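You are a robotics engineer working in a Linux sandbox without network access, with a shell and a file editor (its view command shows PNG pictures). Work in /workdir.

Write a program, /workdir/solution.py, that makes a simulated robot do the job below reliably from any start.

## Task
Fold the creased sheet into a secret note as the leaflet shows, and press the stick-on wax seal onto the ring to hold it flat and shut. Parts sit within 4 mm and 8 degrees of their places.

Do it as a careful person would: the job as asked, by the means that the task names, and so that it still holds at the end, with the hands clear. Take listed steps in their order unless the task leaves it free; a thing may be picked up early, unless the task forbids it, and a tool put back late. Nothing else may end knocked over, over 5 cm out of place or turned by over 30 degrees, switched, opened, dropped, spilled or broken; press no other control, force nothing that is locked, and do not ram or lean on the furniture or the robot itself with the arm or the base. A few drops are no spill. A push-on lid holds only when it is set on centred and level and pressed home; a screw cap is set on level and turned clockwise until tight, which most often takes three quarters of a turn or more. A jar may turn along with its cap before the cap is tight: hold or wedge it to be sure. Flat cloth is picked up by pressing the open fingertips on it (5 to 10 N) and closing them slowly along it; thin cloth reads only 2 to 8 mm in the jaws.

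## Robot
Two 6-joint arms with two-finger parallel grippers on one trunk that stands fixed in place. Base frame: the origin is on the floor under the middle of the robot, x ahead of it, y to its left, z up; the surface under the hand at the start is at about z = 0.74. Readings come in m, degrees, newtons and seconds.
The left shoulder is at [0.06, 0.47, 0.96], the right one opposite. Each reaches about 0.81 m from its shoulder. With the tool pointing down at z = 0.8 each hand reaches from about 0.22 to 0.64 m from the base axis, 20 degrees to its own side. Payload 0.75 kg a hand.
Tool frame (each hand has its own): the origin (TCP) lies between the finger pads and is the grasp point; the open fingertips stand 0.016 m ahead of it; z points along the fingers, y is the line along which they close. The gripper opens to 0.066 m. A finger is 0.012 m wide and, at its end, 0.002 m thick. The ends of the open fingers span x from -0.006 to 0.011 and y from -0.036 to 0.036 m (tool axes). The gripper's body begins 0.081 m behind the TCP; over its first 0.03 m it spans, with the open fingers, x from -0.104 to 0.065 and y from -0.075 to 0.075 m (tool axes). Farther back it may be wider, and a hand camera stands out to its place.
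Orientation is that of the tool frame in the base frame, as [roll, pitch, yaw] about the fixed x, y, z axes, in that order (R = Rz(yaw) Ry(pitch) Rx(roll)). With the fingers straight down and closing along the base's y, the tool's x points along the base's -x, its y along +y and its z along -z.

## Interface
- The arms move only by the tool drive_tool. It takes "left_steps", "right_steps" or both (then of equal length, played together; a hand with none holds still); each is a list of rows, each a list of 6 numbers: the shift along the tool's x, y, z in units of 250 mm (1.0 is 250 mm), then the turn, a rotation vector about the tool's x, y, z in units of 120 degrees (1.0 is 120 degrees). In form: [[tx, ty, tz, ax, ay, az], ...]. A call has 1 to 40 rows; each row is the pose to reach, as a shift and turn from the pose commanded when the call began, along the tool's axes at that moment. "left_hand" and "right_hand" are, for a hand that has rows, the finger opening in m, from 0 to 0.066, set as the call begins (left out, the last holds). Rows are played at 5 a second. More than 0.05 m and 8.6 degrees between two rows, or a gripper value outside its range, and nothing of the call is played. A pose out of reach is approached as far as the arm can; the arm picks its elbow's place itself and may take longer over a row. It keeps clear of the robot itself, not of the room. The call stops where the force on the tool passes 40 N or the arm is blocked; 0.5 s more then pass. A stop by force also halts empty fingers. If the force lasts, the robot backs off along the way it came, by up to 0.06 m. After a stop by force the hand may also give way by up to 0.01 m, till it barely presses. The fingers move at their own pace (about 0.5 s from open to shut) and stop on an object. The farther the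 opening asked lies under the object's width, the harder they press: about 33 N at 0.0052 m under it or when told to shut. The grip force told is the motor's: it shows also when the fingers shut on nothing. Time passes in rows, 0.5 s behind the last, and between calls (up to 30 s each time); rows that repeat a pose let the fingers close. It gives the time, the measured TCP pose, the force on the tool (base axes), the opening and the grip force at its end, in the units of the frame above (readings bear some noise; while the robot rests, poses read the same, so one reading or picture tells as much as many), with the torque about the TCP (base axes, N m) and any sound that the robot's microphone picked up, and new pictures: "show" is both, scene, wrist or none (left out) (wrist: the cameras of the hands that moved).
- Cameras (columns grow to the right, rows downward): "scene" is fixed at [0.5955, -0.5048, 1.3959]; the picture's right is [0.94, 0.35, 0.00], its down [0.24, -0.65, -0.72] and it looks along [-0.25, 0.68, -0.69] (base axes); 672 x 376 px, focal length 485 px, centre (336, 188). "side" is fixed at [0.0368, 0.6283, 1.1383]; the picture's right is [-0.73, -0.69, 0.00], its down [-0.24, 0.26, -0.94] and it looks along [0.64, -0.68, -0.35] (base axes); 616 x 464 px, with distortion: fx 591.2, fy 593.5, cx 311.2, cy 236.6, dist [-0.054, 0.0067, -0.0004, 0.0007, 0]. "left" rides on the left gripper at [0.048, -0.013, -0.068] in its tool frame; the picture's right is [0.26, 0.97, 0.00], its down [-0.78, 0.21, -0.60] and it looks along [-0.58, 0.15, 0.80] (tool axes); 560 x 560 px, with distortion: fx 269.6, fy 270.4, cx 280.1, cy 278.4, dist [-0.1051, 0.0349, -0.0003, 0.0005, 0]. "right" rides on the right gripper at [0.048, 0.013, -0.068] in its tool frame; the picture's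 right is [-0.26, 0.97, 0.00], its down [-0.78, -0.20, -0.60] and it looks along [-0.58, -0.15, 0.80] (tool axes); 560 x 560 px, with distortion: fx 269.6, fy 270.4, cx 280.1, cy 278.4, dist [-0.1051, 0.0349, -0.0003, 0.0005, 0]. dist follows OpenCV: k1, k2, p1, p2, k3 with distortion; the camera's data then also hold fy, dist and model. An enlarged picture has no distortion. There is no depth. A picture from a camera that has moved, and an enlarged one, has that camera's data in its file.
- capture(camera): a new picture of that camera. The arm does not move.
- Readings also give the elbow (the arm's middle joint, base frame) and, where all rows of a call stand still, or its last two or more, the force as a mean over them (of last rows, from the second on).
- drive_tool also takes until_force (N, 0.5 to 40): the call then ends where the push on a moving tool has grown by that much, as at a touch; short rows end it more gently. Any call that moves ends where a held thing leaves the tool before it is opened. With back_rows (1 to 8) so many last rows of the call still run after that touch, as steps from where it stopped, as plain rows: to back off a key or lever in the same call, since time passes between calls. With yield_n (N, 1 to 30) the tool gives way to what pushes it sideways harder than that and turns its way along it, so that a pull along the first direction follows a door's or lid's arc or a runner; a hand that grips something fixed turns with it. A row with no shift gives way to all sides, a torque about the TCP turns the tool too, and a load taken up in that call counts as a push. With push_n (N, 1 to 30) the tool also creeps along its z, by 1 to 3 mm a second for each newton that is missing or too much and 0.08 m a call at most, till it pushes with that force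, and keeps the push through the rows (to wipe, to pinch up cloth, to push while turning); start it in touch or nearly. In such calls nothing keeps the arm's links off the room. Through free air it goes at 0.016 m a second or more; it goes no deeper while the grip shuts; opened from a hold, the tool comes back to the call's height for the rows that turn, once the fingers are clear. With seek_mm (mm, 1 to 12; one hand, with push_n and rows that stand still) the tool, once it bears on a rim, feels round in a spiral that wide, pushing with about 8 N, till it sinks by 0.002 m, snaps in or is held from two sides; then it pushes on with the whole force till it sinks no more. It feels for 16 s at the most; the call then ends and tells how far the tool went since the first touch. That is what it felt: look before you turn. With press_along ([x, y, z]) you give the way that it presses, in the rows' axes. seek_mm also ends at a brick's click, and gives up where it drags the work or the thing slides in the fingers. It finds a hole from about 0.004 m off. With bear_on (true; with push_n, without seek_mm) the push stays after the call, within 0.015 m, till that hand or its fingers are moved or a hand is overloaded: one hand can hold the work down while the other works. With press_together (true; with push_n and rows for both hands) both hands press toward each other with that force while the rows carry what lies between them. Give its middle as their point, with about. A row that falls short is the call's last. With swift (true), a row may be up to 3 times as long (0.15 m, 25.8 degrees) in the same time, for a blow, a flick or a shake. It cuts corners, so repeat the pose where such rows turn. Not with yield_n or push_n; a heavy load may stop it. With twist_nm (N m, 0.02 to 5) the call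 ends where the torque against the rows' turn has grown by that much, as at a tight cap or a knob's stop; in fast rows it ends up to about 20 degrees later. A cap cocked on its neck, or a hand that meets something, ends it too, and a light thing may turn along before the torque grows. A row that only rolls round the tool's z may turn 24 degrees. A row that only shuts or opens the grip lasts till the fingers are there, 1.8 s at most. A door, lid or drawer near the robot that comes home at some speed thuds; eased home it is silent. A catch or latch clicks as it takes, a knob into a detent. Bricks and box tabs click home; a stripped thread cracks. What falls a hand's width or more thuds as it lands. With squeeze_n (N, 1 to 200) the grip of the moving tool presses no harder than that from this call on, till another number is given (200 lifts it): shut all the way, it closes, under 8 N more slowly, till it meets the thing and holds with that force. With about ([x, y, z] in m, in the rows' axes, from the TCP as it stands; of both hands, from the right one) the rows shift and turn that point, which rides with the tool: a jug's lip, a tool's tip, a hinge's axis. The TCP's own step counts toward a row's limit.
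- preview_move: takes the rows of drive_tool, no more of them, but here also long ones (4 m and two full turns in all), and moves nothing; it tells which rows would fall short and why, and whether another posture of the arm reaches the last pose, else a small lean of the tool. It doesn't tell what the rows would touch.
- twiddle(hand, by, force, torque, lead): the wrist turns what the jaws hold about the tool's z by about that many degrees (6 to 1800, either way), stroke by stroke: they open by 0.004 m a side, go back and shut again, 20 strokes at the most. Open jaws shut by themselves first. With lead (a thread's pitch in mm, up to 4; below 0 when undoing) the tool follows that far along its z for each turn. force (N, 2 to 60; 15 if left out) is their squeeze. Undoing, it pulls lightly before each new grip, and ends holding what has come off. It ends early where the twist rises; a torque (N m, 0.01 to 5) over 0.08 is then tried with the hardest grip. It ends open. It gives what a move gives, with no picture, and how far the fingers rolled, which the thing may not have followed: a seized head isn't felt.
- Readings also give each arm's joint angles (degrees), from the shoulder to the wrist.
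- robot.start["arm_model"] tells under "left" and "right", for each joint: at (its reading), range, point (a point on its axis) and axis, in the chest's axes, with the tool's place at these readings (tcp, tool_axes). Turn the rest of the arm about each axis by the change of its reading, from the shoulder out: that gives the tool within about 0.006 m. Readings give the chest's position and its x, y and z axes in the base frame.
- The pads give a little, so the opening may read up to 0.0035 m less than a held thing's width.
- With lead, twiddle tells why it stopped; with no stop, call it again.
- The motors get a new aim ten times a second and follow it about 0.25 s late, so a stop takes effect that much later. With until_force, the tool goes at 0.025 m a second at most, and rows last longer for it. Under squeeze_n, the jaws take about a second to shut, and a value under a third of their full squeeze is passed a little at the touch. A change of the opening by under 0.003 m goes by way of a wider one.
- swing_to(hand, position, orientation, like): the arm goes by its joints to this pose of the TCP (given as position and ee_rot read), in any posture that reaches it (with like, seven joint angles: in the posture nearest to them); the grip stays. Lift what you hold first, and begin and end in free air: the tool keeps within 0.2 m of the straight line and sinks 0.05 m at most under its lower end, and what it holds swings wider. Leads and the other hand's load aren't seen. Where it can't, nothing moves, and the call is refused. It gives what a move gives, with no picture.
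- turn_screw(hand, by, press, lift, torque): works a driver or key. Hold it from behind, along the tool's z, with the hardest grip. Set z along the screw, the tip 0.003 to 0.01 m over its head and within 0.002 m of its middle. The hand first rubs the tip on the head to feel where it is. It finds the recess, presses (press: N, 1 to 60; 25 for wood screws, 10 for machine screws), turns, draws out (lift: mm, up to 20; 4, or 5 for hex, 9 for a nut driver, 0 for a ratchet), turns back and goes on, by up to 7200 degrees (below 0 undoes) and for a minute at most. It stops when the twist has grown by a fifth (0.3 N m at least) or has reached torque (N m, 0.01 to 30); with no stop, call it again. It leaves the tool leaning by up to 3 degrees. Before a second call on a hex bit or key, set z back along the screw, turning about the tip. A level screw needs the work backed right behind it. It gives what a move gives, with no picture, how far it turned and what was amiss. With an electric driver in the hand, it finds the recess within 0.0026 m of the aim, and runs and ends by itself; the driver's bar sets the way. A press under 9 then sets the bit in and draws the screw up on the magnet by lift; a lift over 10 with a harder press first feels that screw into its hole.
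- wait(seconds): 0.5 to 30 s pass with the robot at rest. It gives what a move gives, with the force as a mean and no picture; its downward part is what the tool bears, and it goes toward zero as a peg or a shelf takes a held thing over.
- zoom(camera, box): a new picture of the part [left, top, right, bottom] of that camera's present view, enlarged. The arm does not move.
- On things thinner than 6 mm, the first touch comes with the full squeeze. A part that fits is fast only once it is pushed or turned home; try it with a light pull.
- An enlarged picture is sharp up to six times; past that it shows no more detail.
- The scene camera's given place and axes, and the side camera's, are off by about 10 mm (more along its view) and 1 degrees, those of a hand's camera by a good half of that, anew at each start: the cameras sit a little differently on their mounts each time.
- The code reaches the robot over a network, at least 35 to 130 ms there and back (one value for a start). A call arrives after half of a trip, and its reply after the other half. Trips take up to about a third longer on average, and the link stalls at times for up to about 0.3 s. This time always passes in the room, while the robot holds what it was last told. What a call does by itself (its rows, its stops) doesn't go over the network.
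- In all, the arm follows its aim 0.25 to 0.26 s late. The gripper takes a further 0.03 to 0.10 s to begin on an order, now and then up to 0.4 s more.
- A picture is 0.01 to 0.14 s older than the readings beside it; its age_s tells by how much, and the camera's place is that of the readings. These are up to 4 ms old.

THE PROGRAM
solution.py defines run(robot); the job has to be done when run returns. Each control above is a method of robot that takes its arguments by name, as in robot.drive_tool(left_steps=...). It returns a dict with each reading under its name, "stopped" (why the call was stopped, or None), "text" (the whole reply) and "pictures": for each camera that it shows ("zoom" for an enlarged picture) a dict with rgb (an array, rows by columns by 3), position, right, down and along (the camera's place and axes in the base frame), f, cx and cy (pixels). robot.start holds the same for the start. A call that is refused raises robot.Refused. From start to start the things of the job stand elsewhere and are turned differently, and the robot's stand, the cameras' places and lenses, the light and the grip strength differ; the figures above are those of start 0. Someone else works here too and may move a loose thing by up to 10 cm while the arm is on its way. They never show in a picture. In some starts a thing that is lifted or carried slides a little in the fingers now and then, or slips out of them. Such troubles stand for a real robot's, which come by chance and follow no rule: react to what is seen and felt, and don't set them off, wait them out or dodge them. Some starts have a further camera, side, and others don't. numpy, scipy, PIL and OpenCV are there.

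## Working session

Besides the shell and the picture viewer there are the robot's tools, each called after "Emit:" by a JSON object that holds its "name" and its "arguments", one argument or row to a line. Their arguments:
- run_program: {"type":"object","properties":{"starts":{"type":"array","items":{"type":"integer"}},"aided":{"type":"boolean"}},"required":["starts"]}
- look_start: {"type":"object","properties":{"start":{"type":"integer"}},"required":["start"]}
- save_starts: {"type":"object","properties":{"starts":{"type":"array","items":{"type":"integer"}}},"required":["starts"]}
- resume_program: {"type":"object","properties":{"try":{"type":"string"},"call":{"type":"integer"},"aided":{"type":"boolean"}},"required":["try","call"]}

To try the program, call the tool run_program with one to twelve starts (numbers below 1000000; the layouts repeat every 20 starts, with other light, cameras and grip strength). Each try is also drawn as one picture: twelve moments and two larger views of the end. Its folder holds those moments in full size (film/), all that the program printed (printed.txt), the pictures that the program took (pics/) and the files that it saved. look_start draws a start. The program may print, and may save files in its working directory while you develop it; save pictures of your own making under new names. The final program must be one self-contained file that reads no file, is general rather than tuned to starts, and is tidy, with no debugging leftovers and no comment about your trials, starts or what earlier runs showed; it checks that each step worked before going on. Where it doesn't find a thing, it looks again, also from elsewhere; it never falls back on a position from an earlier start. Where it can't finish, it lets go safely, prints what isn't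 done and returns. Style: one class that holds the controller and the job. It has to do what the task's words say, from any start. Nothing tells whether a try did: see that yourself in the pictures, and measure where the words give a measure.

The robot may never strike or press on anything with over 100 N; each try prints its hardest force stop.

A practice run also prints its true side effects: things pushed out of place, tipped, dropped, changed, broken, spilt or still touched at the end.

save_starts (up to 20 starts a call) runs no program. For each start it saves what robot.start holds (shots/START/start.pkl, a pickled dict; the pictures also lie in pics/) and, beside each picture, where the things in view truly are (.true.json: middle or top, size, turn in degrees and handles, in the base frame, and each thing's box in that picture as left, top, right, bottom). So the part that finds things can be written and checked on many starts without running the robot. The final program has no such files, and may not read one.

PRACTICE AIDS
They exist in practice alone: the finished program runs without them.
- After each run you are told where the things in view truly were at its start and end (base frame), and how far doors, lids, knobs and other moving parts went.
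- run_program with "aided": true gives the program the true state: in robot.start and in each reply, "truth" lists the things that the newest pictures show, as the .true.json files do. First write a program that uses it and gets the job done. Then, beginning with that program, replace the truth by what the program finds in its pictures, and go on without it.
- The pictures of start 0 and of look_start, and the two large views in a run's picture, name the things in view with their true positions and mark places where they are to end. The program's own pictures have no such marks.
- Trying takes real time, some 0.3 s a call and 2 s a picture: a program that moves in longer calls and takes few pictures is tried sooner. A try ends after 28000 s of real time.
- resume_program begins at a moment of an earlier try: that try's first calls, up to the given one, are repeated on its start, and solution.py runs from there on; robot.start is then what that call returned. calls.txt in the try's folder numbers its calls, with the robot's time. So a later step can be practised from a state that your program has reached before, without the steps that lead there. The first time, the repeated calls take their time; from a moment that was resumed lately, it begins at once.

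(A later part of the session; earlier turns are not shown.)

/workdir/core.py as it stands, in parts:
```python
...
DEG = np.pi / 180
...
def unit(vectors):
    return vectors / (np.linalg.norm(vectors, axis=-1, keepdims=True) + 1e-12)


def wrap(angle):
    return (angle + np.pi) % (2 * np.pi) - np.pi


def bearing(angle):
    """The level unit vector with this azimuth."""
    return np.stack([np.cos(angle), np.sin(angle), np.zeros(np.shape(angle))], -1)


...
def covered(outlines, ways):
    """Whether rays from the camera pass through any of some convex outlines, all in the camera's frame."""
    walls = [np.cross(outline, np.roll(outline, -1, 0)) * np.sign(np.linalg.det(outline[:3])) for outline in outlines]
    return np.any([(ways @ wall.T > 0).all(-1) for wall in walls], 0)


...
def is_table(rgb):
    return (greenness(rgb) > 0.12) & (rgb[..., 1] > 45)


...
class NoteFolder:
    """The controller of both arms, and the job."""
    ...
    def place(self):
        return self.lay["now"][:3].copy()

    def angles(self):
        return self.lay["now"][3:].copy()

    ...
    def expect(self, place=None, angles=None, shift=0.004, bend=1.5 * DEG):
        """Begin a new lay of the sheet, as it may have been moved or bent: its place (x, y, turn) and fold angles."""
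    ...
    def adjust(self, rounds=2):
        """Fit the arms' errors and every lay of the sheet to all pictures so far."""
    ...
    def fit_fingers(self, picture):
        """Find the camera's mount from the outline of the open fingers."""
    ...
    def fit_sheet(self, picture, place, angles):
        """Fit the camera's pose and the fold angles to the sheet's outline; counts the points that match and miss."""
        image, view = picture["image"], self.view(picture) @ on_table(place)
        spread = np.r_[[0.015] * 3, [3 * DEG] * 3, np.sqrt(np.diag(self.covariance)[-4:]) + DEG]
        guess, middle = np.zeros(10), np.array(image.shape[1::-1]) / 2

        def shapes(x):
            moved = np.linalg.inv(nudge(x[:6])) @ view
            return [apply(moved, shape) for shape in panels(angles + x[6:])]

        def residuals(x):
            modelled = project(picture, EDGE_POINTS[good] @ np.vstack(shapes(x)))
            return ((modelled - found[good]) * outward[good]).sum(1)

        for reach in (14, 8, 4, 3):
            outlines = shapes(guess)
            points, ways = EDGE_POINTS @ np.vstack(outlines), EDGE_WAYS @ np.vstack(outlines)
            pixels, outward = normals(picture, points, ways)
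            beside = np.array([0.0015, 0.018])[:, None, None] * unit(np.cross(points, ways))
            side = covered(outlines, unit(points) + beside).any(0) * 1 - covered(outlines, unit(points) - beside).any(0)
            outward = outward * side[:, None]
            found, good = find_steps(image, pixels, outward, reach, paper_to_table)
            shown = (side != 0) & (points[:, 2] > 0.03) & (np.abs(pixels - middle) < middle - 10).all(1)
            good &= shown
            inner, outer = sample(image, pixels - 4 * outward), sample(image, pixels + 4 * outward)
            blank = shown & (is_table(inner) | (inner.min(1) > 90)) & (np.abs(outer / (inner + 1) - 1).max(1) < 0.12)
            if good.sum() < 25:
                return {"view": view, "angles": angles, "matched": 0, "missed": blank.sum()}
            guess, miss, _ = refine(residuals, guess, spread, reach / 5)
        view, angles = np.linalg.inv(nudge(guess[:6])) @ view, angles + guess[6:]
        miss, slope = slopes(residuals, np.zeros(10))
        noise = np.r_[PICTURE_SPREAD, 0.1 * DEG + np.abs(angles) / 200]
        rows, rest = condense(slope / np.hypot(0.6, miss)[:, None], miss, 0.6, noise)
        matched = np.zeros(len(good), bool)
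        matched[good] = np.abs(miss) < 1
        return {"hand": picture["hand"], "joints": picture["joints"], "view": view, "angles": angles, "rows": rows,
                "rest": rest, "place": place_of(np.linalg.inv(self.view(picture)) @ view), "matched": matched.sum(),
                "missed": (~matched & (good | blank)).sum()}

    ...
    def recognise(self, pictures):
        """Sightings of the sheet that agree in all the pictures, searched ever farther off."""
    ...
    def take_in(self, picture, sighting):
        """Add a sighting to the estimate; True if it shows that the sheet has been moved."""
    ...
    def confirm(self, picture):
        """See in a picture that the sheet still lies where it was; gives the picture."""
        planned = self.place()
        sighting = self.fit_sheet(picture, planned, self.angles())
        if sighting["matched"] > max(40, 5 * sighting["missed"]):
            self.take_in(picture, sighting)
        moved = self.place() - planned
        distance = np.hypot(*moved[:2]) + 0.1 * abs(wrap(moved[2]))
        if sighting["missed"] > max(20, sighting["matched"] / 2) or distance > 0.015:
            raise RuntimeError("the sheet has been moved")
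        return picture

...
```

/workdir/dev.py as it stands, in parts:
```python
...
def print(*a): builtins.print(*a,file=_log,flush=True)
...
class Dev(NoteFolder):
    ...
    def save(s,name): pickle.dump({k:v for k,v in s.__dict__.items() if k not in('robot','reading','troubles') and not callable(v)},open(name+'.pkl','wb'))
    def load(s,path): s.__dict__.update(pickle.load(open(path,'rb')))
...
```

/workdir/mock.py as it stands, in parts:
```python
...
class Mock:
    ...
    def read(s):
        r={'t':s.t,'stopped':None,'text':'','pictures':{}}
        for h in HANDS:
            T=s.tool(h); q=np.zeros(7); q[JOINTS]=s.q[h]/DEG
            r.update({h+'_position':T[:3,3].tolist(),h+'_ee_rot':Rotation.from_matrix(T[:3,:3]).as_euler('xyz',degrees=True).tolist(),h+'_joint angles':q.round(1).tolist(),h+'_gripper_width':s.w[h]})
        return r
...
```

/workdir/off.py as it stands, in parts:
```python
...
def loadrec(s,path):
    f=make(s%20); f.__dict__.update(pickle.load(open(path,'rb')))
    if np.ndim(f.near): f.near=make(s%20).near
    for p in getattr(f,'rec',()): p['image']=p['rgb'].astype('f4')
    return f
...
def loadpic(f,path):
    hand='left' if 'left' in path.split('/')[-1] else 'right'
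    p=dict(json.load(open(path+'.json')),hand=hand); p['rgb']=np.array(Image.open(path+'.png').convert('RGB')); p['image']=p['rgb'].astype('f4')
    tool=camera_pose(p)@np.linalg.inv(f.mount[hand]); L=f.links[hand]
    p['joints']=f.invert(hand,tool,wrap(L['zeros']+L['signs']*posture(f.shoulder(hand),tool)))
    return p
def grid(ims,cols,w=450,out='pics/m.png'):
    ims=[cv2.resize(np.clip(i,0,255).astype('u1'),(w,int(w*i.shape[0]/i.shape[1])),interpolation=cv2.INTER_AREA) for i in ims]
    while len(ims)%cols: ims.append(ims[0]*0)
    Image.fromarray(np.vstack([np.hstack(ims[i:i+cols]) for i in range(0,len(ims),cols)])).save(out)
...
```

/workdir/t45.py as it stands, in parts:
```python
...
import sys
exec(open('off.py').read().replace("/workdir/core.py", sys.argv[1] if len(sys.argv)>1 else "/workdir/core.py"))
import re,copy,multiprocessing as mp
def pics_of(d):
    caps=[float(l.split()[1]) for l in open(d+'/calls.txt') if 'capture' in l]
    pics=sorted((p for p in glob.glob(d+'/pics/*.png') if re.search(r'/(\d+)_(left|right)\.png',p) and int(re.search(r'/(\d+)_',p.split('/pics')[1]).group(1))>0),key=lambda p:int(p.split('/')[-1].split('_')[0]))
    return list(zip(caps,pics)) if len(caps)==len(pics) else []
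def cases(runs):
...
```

```bash
cd /workdir && python3 - <<'EOF'
s=open('old/v065/core.py').read()
old1='''            side = covered(outlines, unit(points) + beside).any(0) * 1 - covered(outlines, unit(points) - beside).any(0)
'''
new1='''            flanks = np.array([covered(outlines, unit(points) + sign * beside) for sign in (1, -1)])
            side, broad = flanks[0].any(0) * 1 - flanks[1].any(0), flanks[:, 1].any(0)
'''
old2='''            blank = shown & (is_table(inner) | (inner.min(1) > 90)) & (np.abs(outer / (inner + 1) - 1).max(1) < 0.12)
'''
new2='''            alike = (is_table(inner) | (inner.min(1) > 90)) & (np.abs(outer / (inner + 1) - 1).max(1) < 0.12)
            blank = shown & broad & alike  # A panel seen edge-on is too thin to show an edge.
'''
assert old1 in s and old2 in s
v=s.replace(old1,new1).replace(old2,new2); open('variantA.py','w').write(v)
for name,src in (('dbgold.py',s),('dbgnew.py',v)):
    open(name,'w').write(src.replace('''        matched[good] = np.abs(miss) < 1
''','''        matched[good] = np.abs(miss) < 1
        self.dbg=(pixels,matched,good,blank,shown)
'''))
EOF
cat > t46.py <<'EOF'
import sys
exec(open('off.py').read().replace("/workdir/core.py", sys.argv[1]))
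ims=[]
for d,name,a,b in (('064_start236','f3_876',None,'498_left'),('055_start216','f0_273',None,'169_right'),('055_start208','f0_212',None,'140_right')):
    f=loadrec(int(d.split('start')[1]),f'runs/{d}/{name}.pkl'); f.expect(bend=5*DEG)
    p=loadpic(f,f'runs/{d}/pics/{b}'); g=f.fit_sheet(p,f.place(),f.angles()); px,m,good,blank,shown=f.dbg
    print(d,g['matched'],g['missed'],'good-unmatched',(good&~m).sum(),'blank',(blank&~m).sum(),(g['angles']/DEG).round(),(f.angles()/DEG).round())
    im=cv2.resize(p['rgb'],None,fx=2,fy=2)
    for q,c in zip(px,np.select([m,good,blank,shown],[1,2,3,4],0)):
        if c: cv2.circle(im,tuple((q*2+1).round().astype(int).tolist()),3,[None,(0,255,255),(255,160,0),(255,0,0),(0,0,255)][c],-1)
    ims.append(im[:700])
grid(ims,3,660,sys.argv[2])
EOF
export OMP_NUM_THREADS=1 OPENBLAS_NUM_THREADS=1; python3 t46.py /workdir/dbgold.py pics/edge_old.png; python3 t46.py /workdir/dbgnew.py pics/edge_new.png; python3 -c "
from PIL import Image; import numpy as np
Image.fromarray(np.vstack([np.array(Image.open('pics/edge_%s.png'%k)) for k in ('old','new')])).save('pics/edge_both.png')"; timeout 500 python3 t45.py /workdir/variantA.py A45.pkl 055 058 064
```

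```text
064_start236 55 46 good-unmatched 36 blank 10 [170. 163. 163.  83.] [172. 164. 163.  83.]
055_start216 54 31 good-unmatched 30 blank 1 [79. 15. 13. 22.] [79. 15. 15. 20.]
055_start208 48 17 good-unmatched 2 blank 15 [78. 15. 16. 19.] [77. 14. 15. 20.]
064_start236 55 45 good-unmatched 36 blank 9 [170. 163. 163.  83.] [172. 164. 163.  83.]
055_start216 54 31 good-unmatched 30 blank 1 [79. 15. 13. 22.] [79. 15. 15. 20.]
055_start208 48 17 good-unmatched 2 blank 15 [78. 15. 16. 19.] [77. 14. 15. 20.]
107 cases
0 errors []
064_start236 f3_876 1 498_left.png 1 53 47 1 1
055_start216 f0_273 1 169_right.png 1 55 28 1 1
055_start208 f0_212 1 140_right.png 0 48 18 0 1
055_start212 f0_197 0 126_left.png 0 162 38 0 1
064_start239 f0_166 0 105_left.png 0 124 25 0 1
055_start219 f0_162 0 106_left.png 0 118 22 1 1
058_start208 f0_192 0 120_left.png 0 157 27 1 1
064_start220 f0_297 0 178_left.png 0 80 11 1 1
055_start203 f3_634 1 362_left.png 0 113 15 1 1
055_start208 f3_632 1 360_left.png 0 92 12 0 1
064_start233 f3_966 0 532_right.png 0 133 17 1 1
055_start215 f3_733 1 414_left.png 0 97 12 1 1
055_start202 f3_612 1 348_left.png 0 84 10 1 1
064_start229 f0_266 0 166_left.png 0 175 18 1 1
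helper 107 false alarms 0 noticed 25 mm 0.879 60 mm 0.935
worker 107 false alarms 2 noticed 25 mm 0.860 60 mm 0.953
```

View /workdir/pics/edge_both.png

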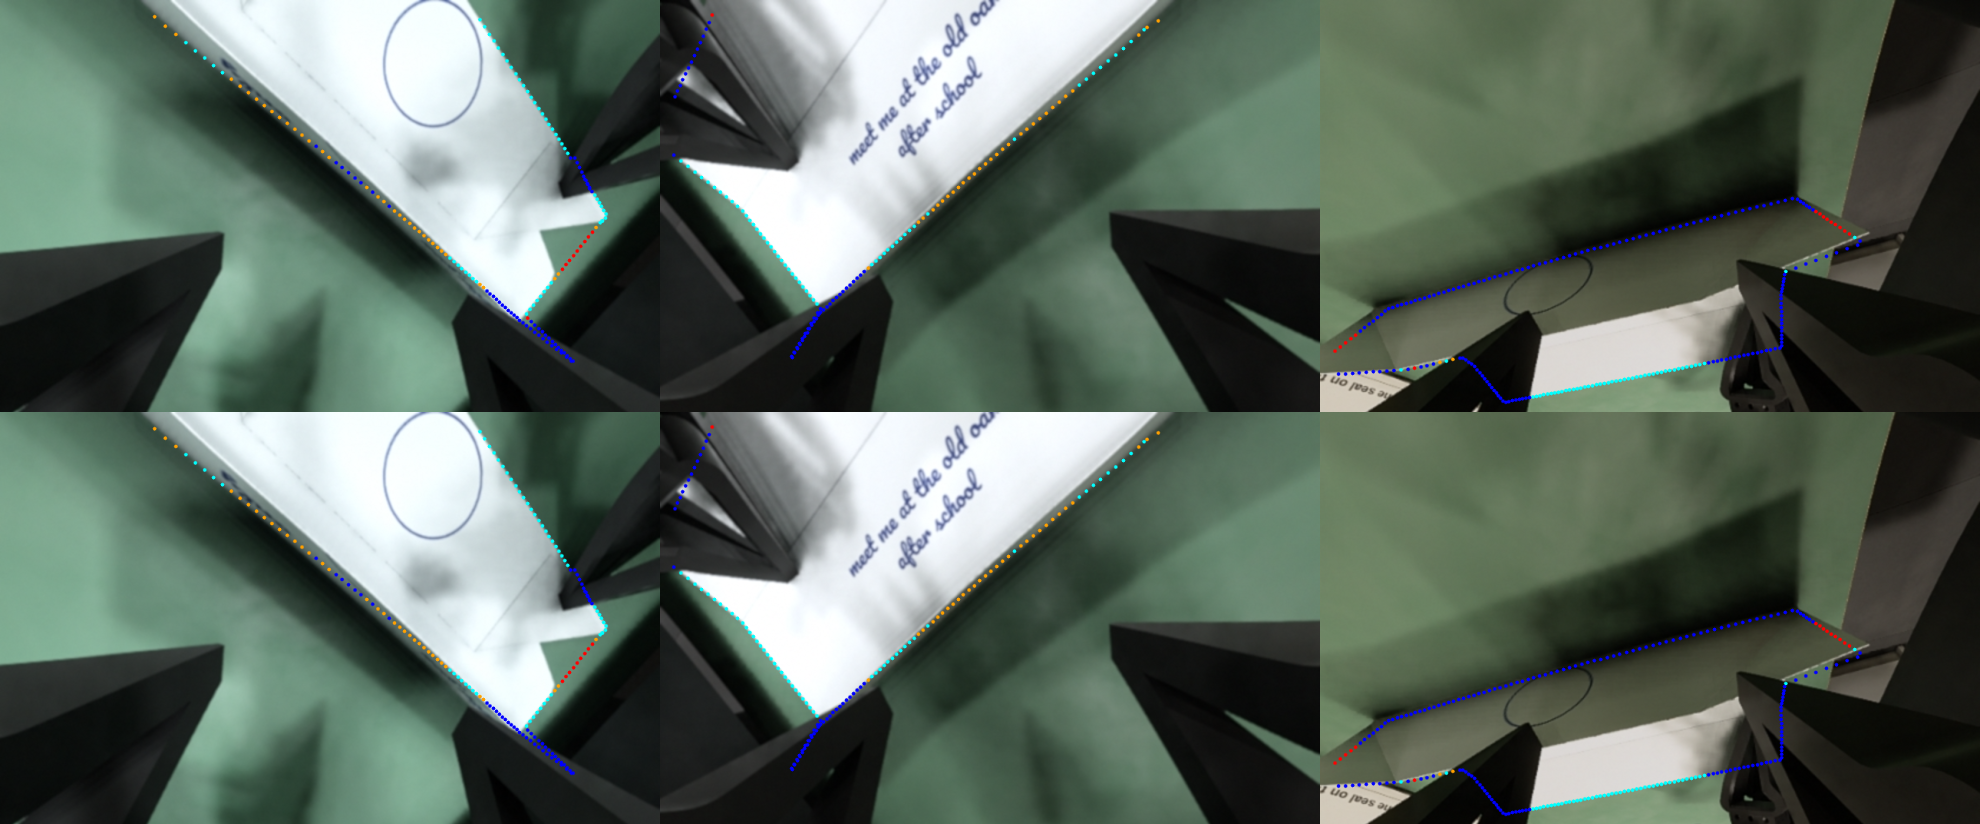

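```bash
cd /workdir && cat > t47.py <<'EOF'
import sys
sys.argv[1:1]=['/workdir/dbgold.py']
exec(open('t45.py').read().split("def alarm")[0])
def stats(f,p):
    f.dbg=None; planned=f.place(); g=f.fit_sheet(p,planned,f.angles())
    if f.dbg is None or g['matched']==0: return (0,0,int(g['missed']),0,0.0)
    px,m,good,blank,shown=f.dbg
    if g['matched']>max(40,5*g['missed']): f.take_in(p,g)
    mv=f.place()-planned
    return int(m.sum()),int((good&~m).sum()),int((blank&~good).sum()),int(shown.sum()),float(np.hypot(*mv[:2])+0.1*abs(wrap(mv[2])))
def one(c):
    d,name,nxt=c
    try:
        f=loadrec(int(d.split('start')[1]),d+'/'+name+'.pkl'); f.robot=f.reading=None
        pics=[loadpic(f,p[:-4]) for p in nxt]; out=[]; rng=np.random.default_rng(int(name.split('_')[1]))
        for k,p in enumerate(pics):
            for dist in (0.025,0.05,0.09):
                h=copy.deepcopy(f); h.expect(h.place()+dist*bearing(rng.uniform(0,6.28)),shift=0.002); out.append((d[5:],name,k,dist,*stats(h,p)))
            out.append((d[5:],name,k,0,*stats(f,p))); f.expect(bend=5*DEG)
        return out
    except Exception as e: return []
if __name__=='__main__':
    cv2.setNumThreads(1)
    C=list(cases(sys.argv[2:])); print(len(C),'cases',flush=True)
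    pickle.dump(sum(mp.Pool(2).map(one,C),[]),open('stats47.pkl','wb'))
EOF
export OMP_NUM_THREADS=1 OPENBLAS_NUM_THREADS=1; time timeout 570 python3 t47.py 04? 05? 060 061 062 063 064
cat > t48.py <<'EOF'
import pickle,numpy as np
R=pickle.load(open('stats47.pkl','rb')); A=np.array([r[2:] for r in R]); k,dist,m,near,blank,shown,d=A.T
rules={'now':(near+blank>np.maximum(20,m/2)),'blank only':blank>np.maximum(20,m/2),'blank vs found':blank>np.maximum(20,(m+near)/2),
 'blank+near/3':blank+near/3>np.maximum(20,m/2),'blank vs found/3':blank>np.maximum(20,(m+near)/3),'blank>m/3':blank>np.maximum(20,m/3)}
print((dist==0).sum(),'unmoved')
for n,a in rules.items():
    a=a|(d>0.015); print('%-18s false %d  noticed'%(n,a[dist==0].sum()),[round(a[dist==x].mean(),3) for x in (0.025,0.05,0.09)])
for r in sorted((r for r in R if r[3]==0),key=lambda r:-(r[5]+r[6])/max(20,r[4]/2))[:22]: print(*r[:8],round(r[8],4))
EOF
python3 t48.py
```

```text
432 cases
864 unmoved
now                false 4  noticed [np.float64(0.858), np.float64(0.934), np.float64(0.929)]
blank only         false 2  noticed [np.float64(0.85), np.float64(0.926), np.float64(0.928)]
blank vs found     false 2  noticed [np.float64(0.85), np.float64(0.925), np.float64(0.928)]
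blank+near/3       false 2  noticed [np.float64(0.852), np.float64(0.929), np.float64(0.928)]
blank vs found/3   false 4  noticed [np.float64(0.896), np.float64(0.955), np.float64(0.931)]
blank>m/3          false 4  noticed [np.float64(0.897), np.float64(0.958), np.float64(0.931)]
064_start236 f3_876 1 0 53 38 10 160 0.0
045_start88 f1_325 1 0 36 1 22 112 0.0
045_start88 f1_366 1 0 37 0 22 112 0.0
055_start216 f0_273 1 0 55 28 0 140 0.0
050_start106 f0_321 1 0 131 52 3 190 0.0
045_start91 f3_745 1 0 48 4 16 229 0.0
052_start196 f0_282 1 0 103 0 41 177 0.0
045_start92 f0_193 1 0 32 11 4 185 0.0
055_start208 f0_212 1 0 48 1 17 231 0.0
044_start71 f0_343 0 0 92 0 33 242 0.0
045_start96 f0_268 1 0 48 7 10 234 0.0
044_start76 f0_302 1 0 107 36 1 173 0.0
051_start125 f0_176 0 0 128 0 40 243 0.0
051_start136 f0_308 0 0 92 0 27 161 0.0
052_start156 f0_294 0 0 114 1 32 184 0.0
051_start139 f0_160 1 0 72 19 0 134 0.0
050_start105 f0_175 0 0 107 2 26 221 0.0
051_start136 f3_893 1 0 74 8 11 143 0.0
051_start137 f0_219 0 0 87 2 20 152 0.0
050_start114 f3_652 1 0 93 1 21 147 0.0
055_start212 f0_197 0 0 162 2 36 246 0.0
044_start73 f3_650 1 0 99 8 15 135 0.0
real	1m42.124s
user	3m8.760s
sys	0m2.458s
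```

```bash
cd /workdir && cat > t49.py <<'EOF'
# the six restarts of the final version, replayed from their pictures
import sys
sys.argv[1:1]=['/workdir/dbgold.py']
exec(open('t45.py').read().split("def alarm")[0])
def one(c):
    run,targets,fold,angles=c; s=int(run.split('start')[1])
    class R: start=pickle.load(open(f'shots/{s}/start.pkl','rb')); Refused=KeyboardInterrupt
    f=NoteFolder(R); names=[p for _,p in pics_of('runs/'+run)]
    for n in names[:13]:
        p=loadpic(f,n[:-4])
        if len(f.finger_fits[p['hand']])<5: f.fit_fingers(p); f.adjust(1)
        for g in f.recognise([p]): f.take_in(p,g)
    out=[]; ims=[]
    for t in targets:
        i=[k for k,n in enumerate(names) if n.endswith(t+'.png')][0]
        look=loadpic(f,names[i-2][:-4]); f.expect((0.36,0.05,0),np.array(angles)*DEG,0.1,5*DEG)
        G=f.recognise([look])
        if not G: out.append((run,t,'not recognised')); continue
        f.take_in(look,G[0]); f.confirm(loadpic(f,names[i-1][:-4])); f.expect(bend=5*DEG)
        p=loadpic(f,names[i][:-4]); f.dbg=None; g=f.fit_sheet(p,f.place(),f.angles())
        if f.dbg is None or not g['matched']: out.append((run,t,'no fit',g['missed'])); continue
        px,m,good,blank,shown=f.dbg
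        out.append((run,t,(f.angles()/DEG).round(),'matched',m.sum(),'near',(good&~m).sum(),'blank',(blank&~good).sum()))
        im=cv2.resize(p['rgb'],None,fx=2,fy=2)
        for q,c in zip(px,np.select([m,good,blank,shown],[1,2,3,4],0)):
            if c: cv2.circle(im,tuple((q*2+1).round().astype(int).tolist()),3,[None,(0,255,255),(255,160,0),(255,0,0),(0,0,255)][c],-1)
        ims.append(im[:700])
    return out,ims
if __name__=='__main__':
    cv2.setNumThreads(1); H=(173,163,163,82)
    res=mp.Pool(2).map(one,[('065_start1031',['149_right'],0,(80,16,16,19)),('073_start1043',['356_left'],3,H),('073_start1044',['339_left'],3,H),('073_start1048',['374_left','399_left','420_left'],3,H)])
    for o,_ in res:
        for l in o: print(*l)
    grid(sum((i for _,i in res),[]),3,660,'pics/six.png')
EOF
export OMP_NUM_THREADS=1 OPENBLAS_NUM_THREADS=1; timeout 570 python3 t49.py
```

```text
065_start1031 149_right [80. 14. 14. 20.] matched 67 near 72 blank 8
073_start1043 356_left [171. 164. 163.  84.] matched 58 near 60 blank 8
073_start1044 339_left [172. 162. 163. 101.] matched 56 near 41 blank 12
073_start1048 374_left [170. 163. 163.  81.] matched 55 near 32 blank 1
073_start1048 399_left [173. 163. 163.  80.] matched 57 near 30 blank 0
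073_start1048 420_left [173. 163. 164.  81.] matched 57 near 30 blank 0
```

View /workdir/pics/six.png

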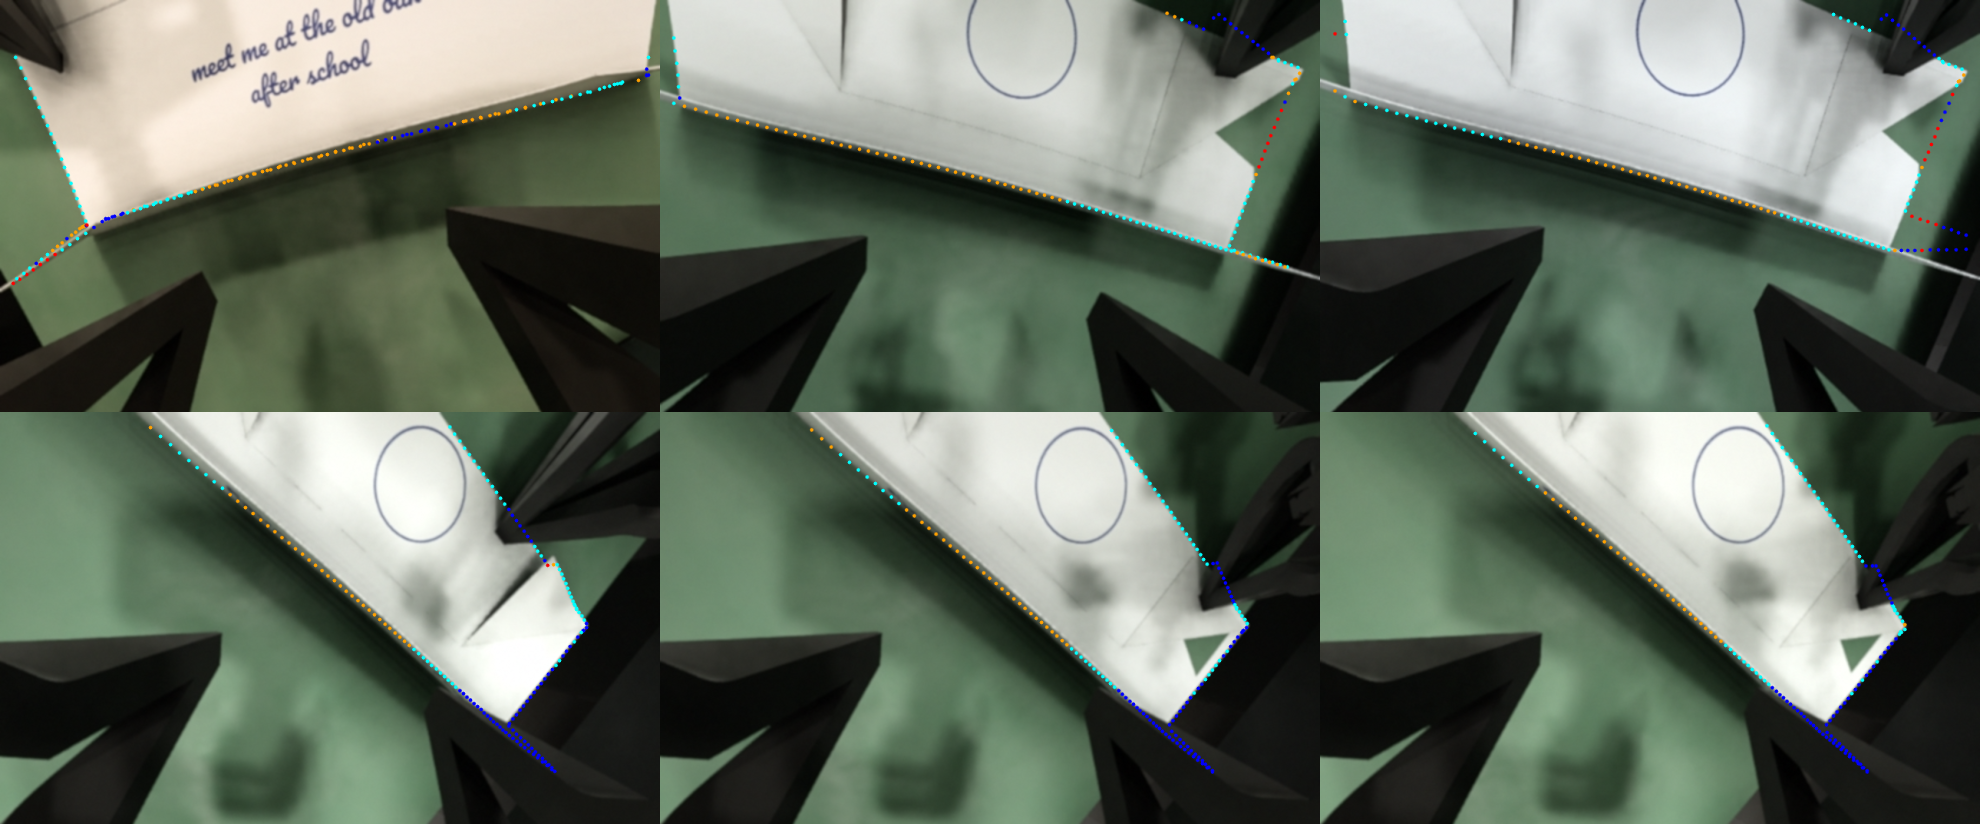

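```bash
cd /workdir && cat p1.py p2.py p3.py p4.py | cmp - old/v065/core.py && python3 - <<'EOF'
s=open('p3.py').read()
def sub(a,b):
    global s
    assert s.count(a)==1,a
    s=s.replace(a,b)
sub('''        """Fit the camera's pose and the fold angles to the sheet's outline; counts the points that match and miss."""
''','''        """Fit the camera's pose and fold angles to the outline; counts points that match, miss, or lack any edge."""
''')
sub('''"matched": 0, "missed": blank.sum()}''','''"matched": 0, "missed": blank.sum(), "absent": blank.sum()}''')
sub('''"missed": (~matched & (good | blank)).sum()}''','''"missed": (~matched & (good | blank)).sum(), "absent": (blank & ~good).sum()}''')
sub('''if sighting["missed"] > max(20, sighting["matched"] / 2) or distance > 0.015:''','''if sighting["absent"] > max(24, sighting["matched"] / 2) or distance > 0.015:''')
open('p3.py','w').write(s)
EOF
cat p1.py p2.py p3.py p4.py > core.py && diff old/v065/core.py core.py; awk 'length>120' core.py | wc -l
export OMP_NUM_THREADS=1 OPENBLAS_NUM_THREADS=1; timeout 280 python3 t45.py /workdir/old/v065/core.py base45.pkl 04? 05? 060 061 062 063 064 | tail -2;  timeout 280 python3 t45.py /workdir/core.py new45.pkl 04? 05? 060 061 062 063 064 | tail -2
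```

```text
854c854
<         """Fit the camera's pose and the fold angles to the sheet's outline; counts the points that match and miss."""
---
>         """Fit the camera's pose and fold angles to the outline; counts points that match, miss, or lack any edge."""
880c880
<                 return {"view": view, "angles": angles, "matched": 0, "missed": blank.sum()}
---
>                 return {"view": view, "angles": angles, "matched": 0, "missed": blank.sum(), "absent": blank.sum()}
890c890
<                 "missed": (~matched & (good | blank)).sum()}
---
>                 "missed": (~matched & (good | blank)).sum(), "absent": (blank & ~good).sum()}
1028c1028
<         if sighting["missed"] > max(20, sighting["matched"] / 2) or distance > 0.015:
---
>         if sighting["absent"] > max(24, sighting["matched"] / 2) or distance > 0.015:
0
helper 432 false alarms 0 noticed 25 mm 0.829 60 mm 0.940
worker 432 false alarms 4 noticed 25 mm 0.882 60 mm 0.954
helper 432 false alarms 0 noticed 25 mm 0.819 60 mm 0.935
worker 432 false alarms 0 noticed 25 mm 0.856 60 mm 0.942
```

```bash
cd /workdir && cp core.py solution.py && python3 -m py_compile solution.py && mkdir -p old/v074 && cp p1.py p2.py p3.py p4.py core.py old/v074/ && rm -f variantA.py dbgnew.py
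```

```text
(no output)
```

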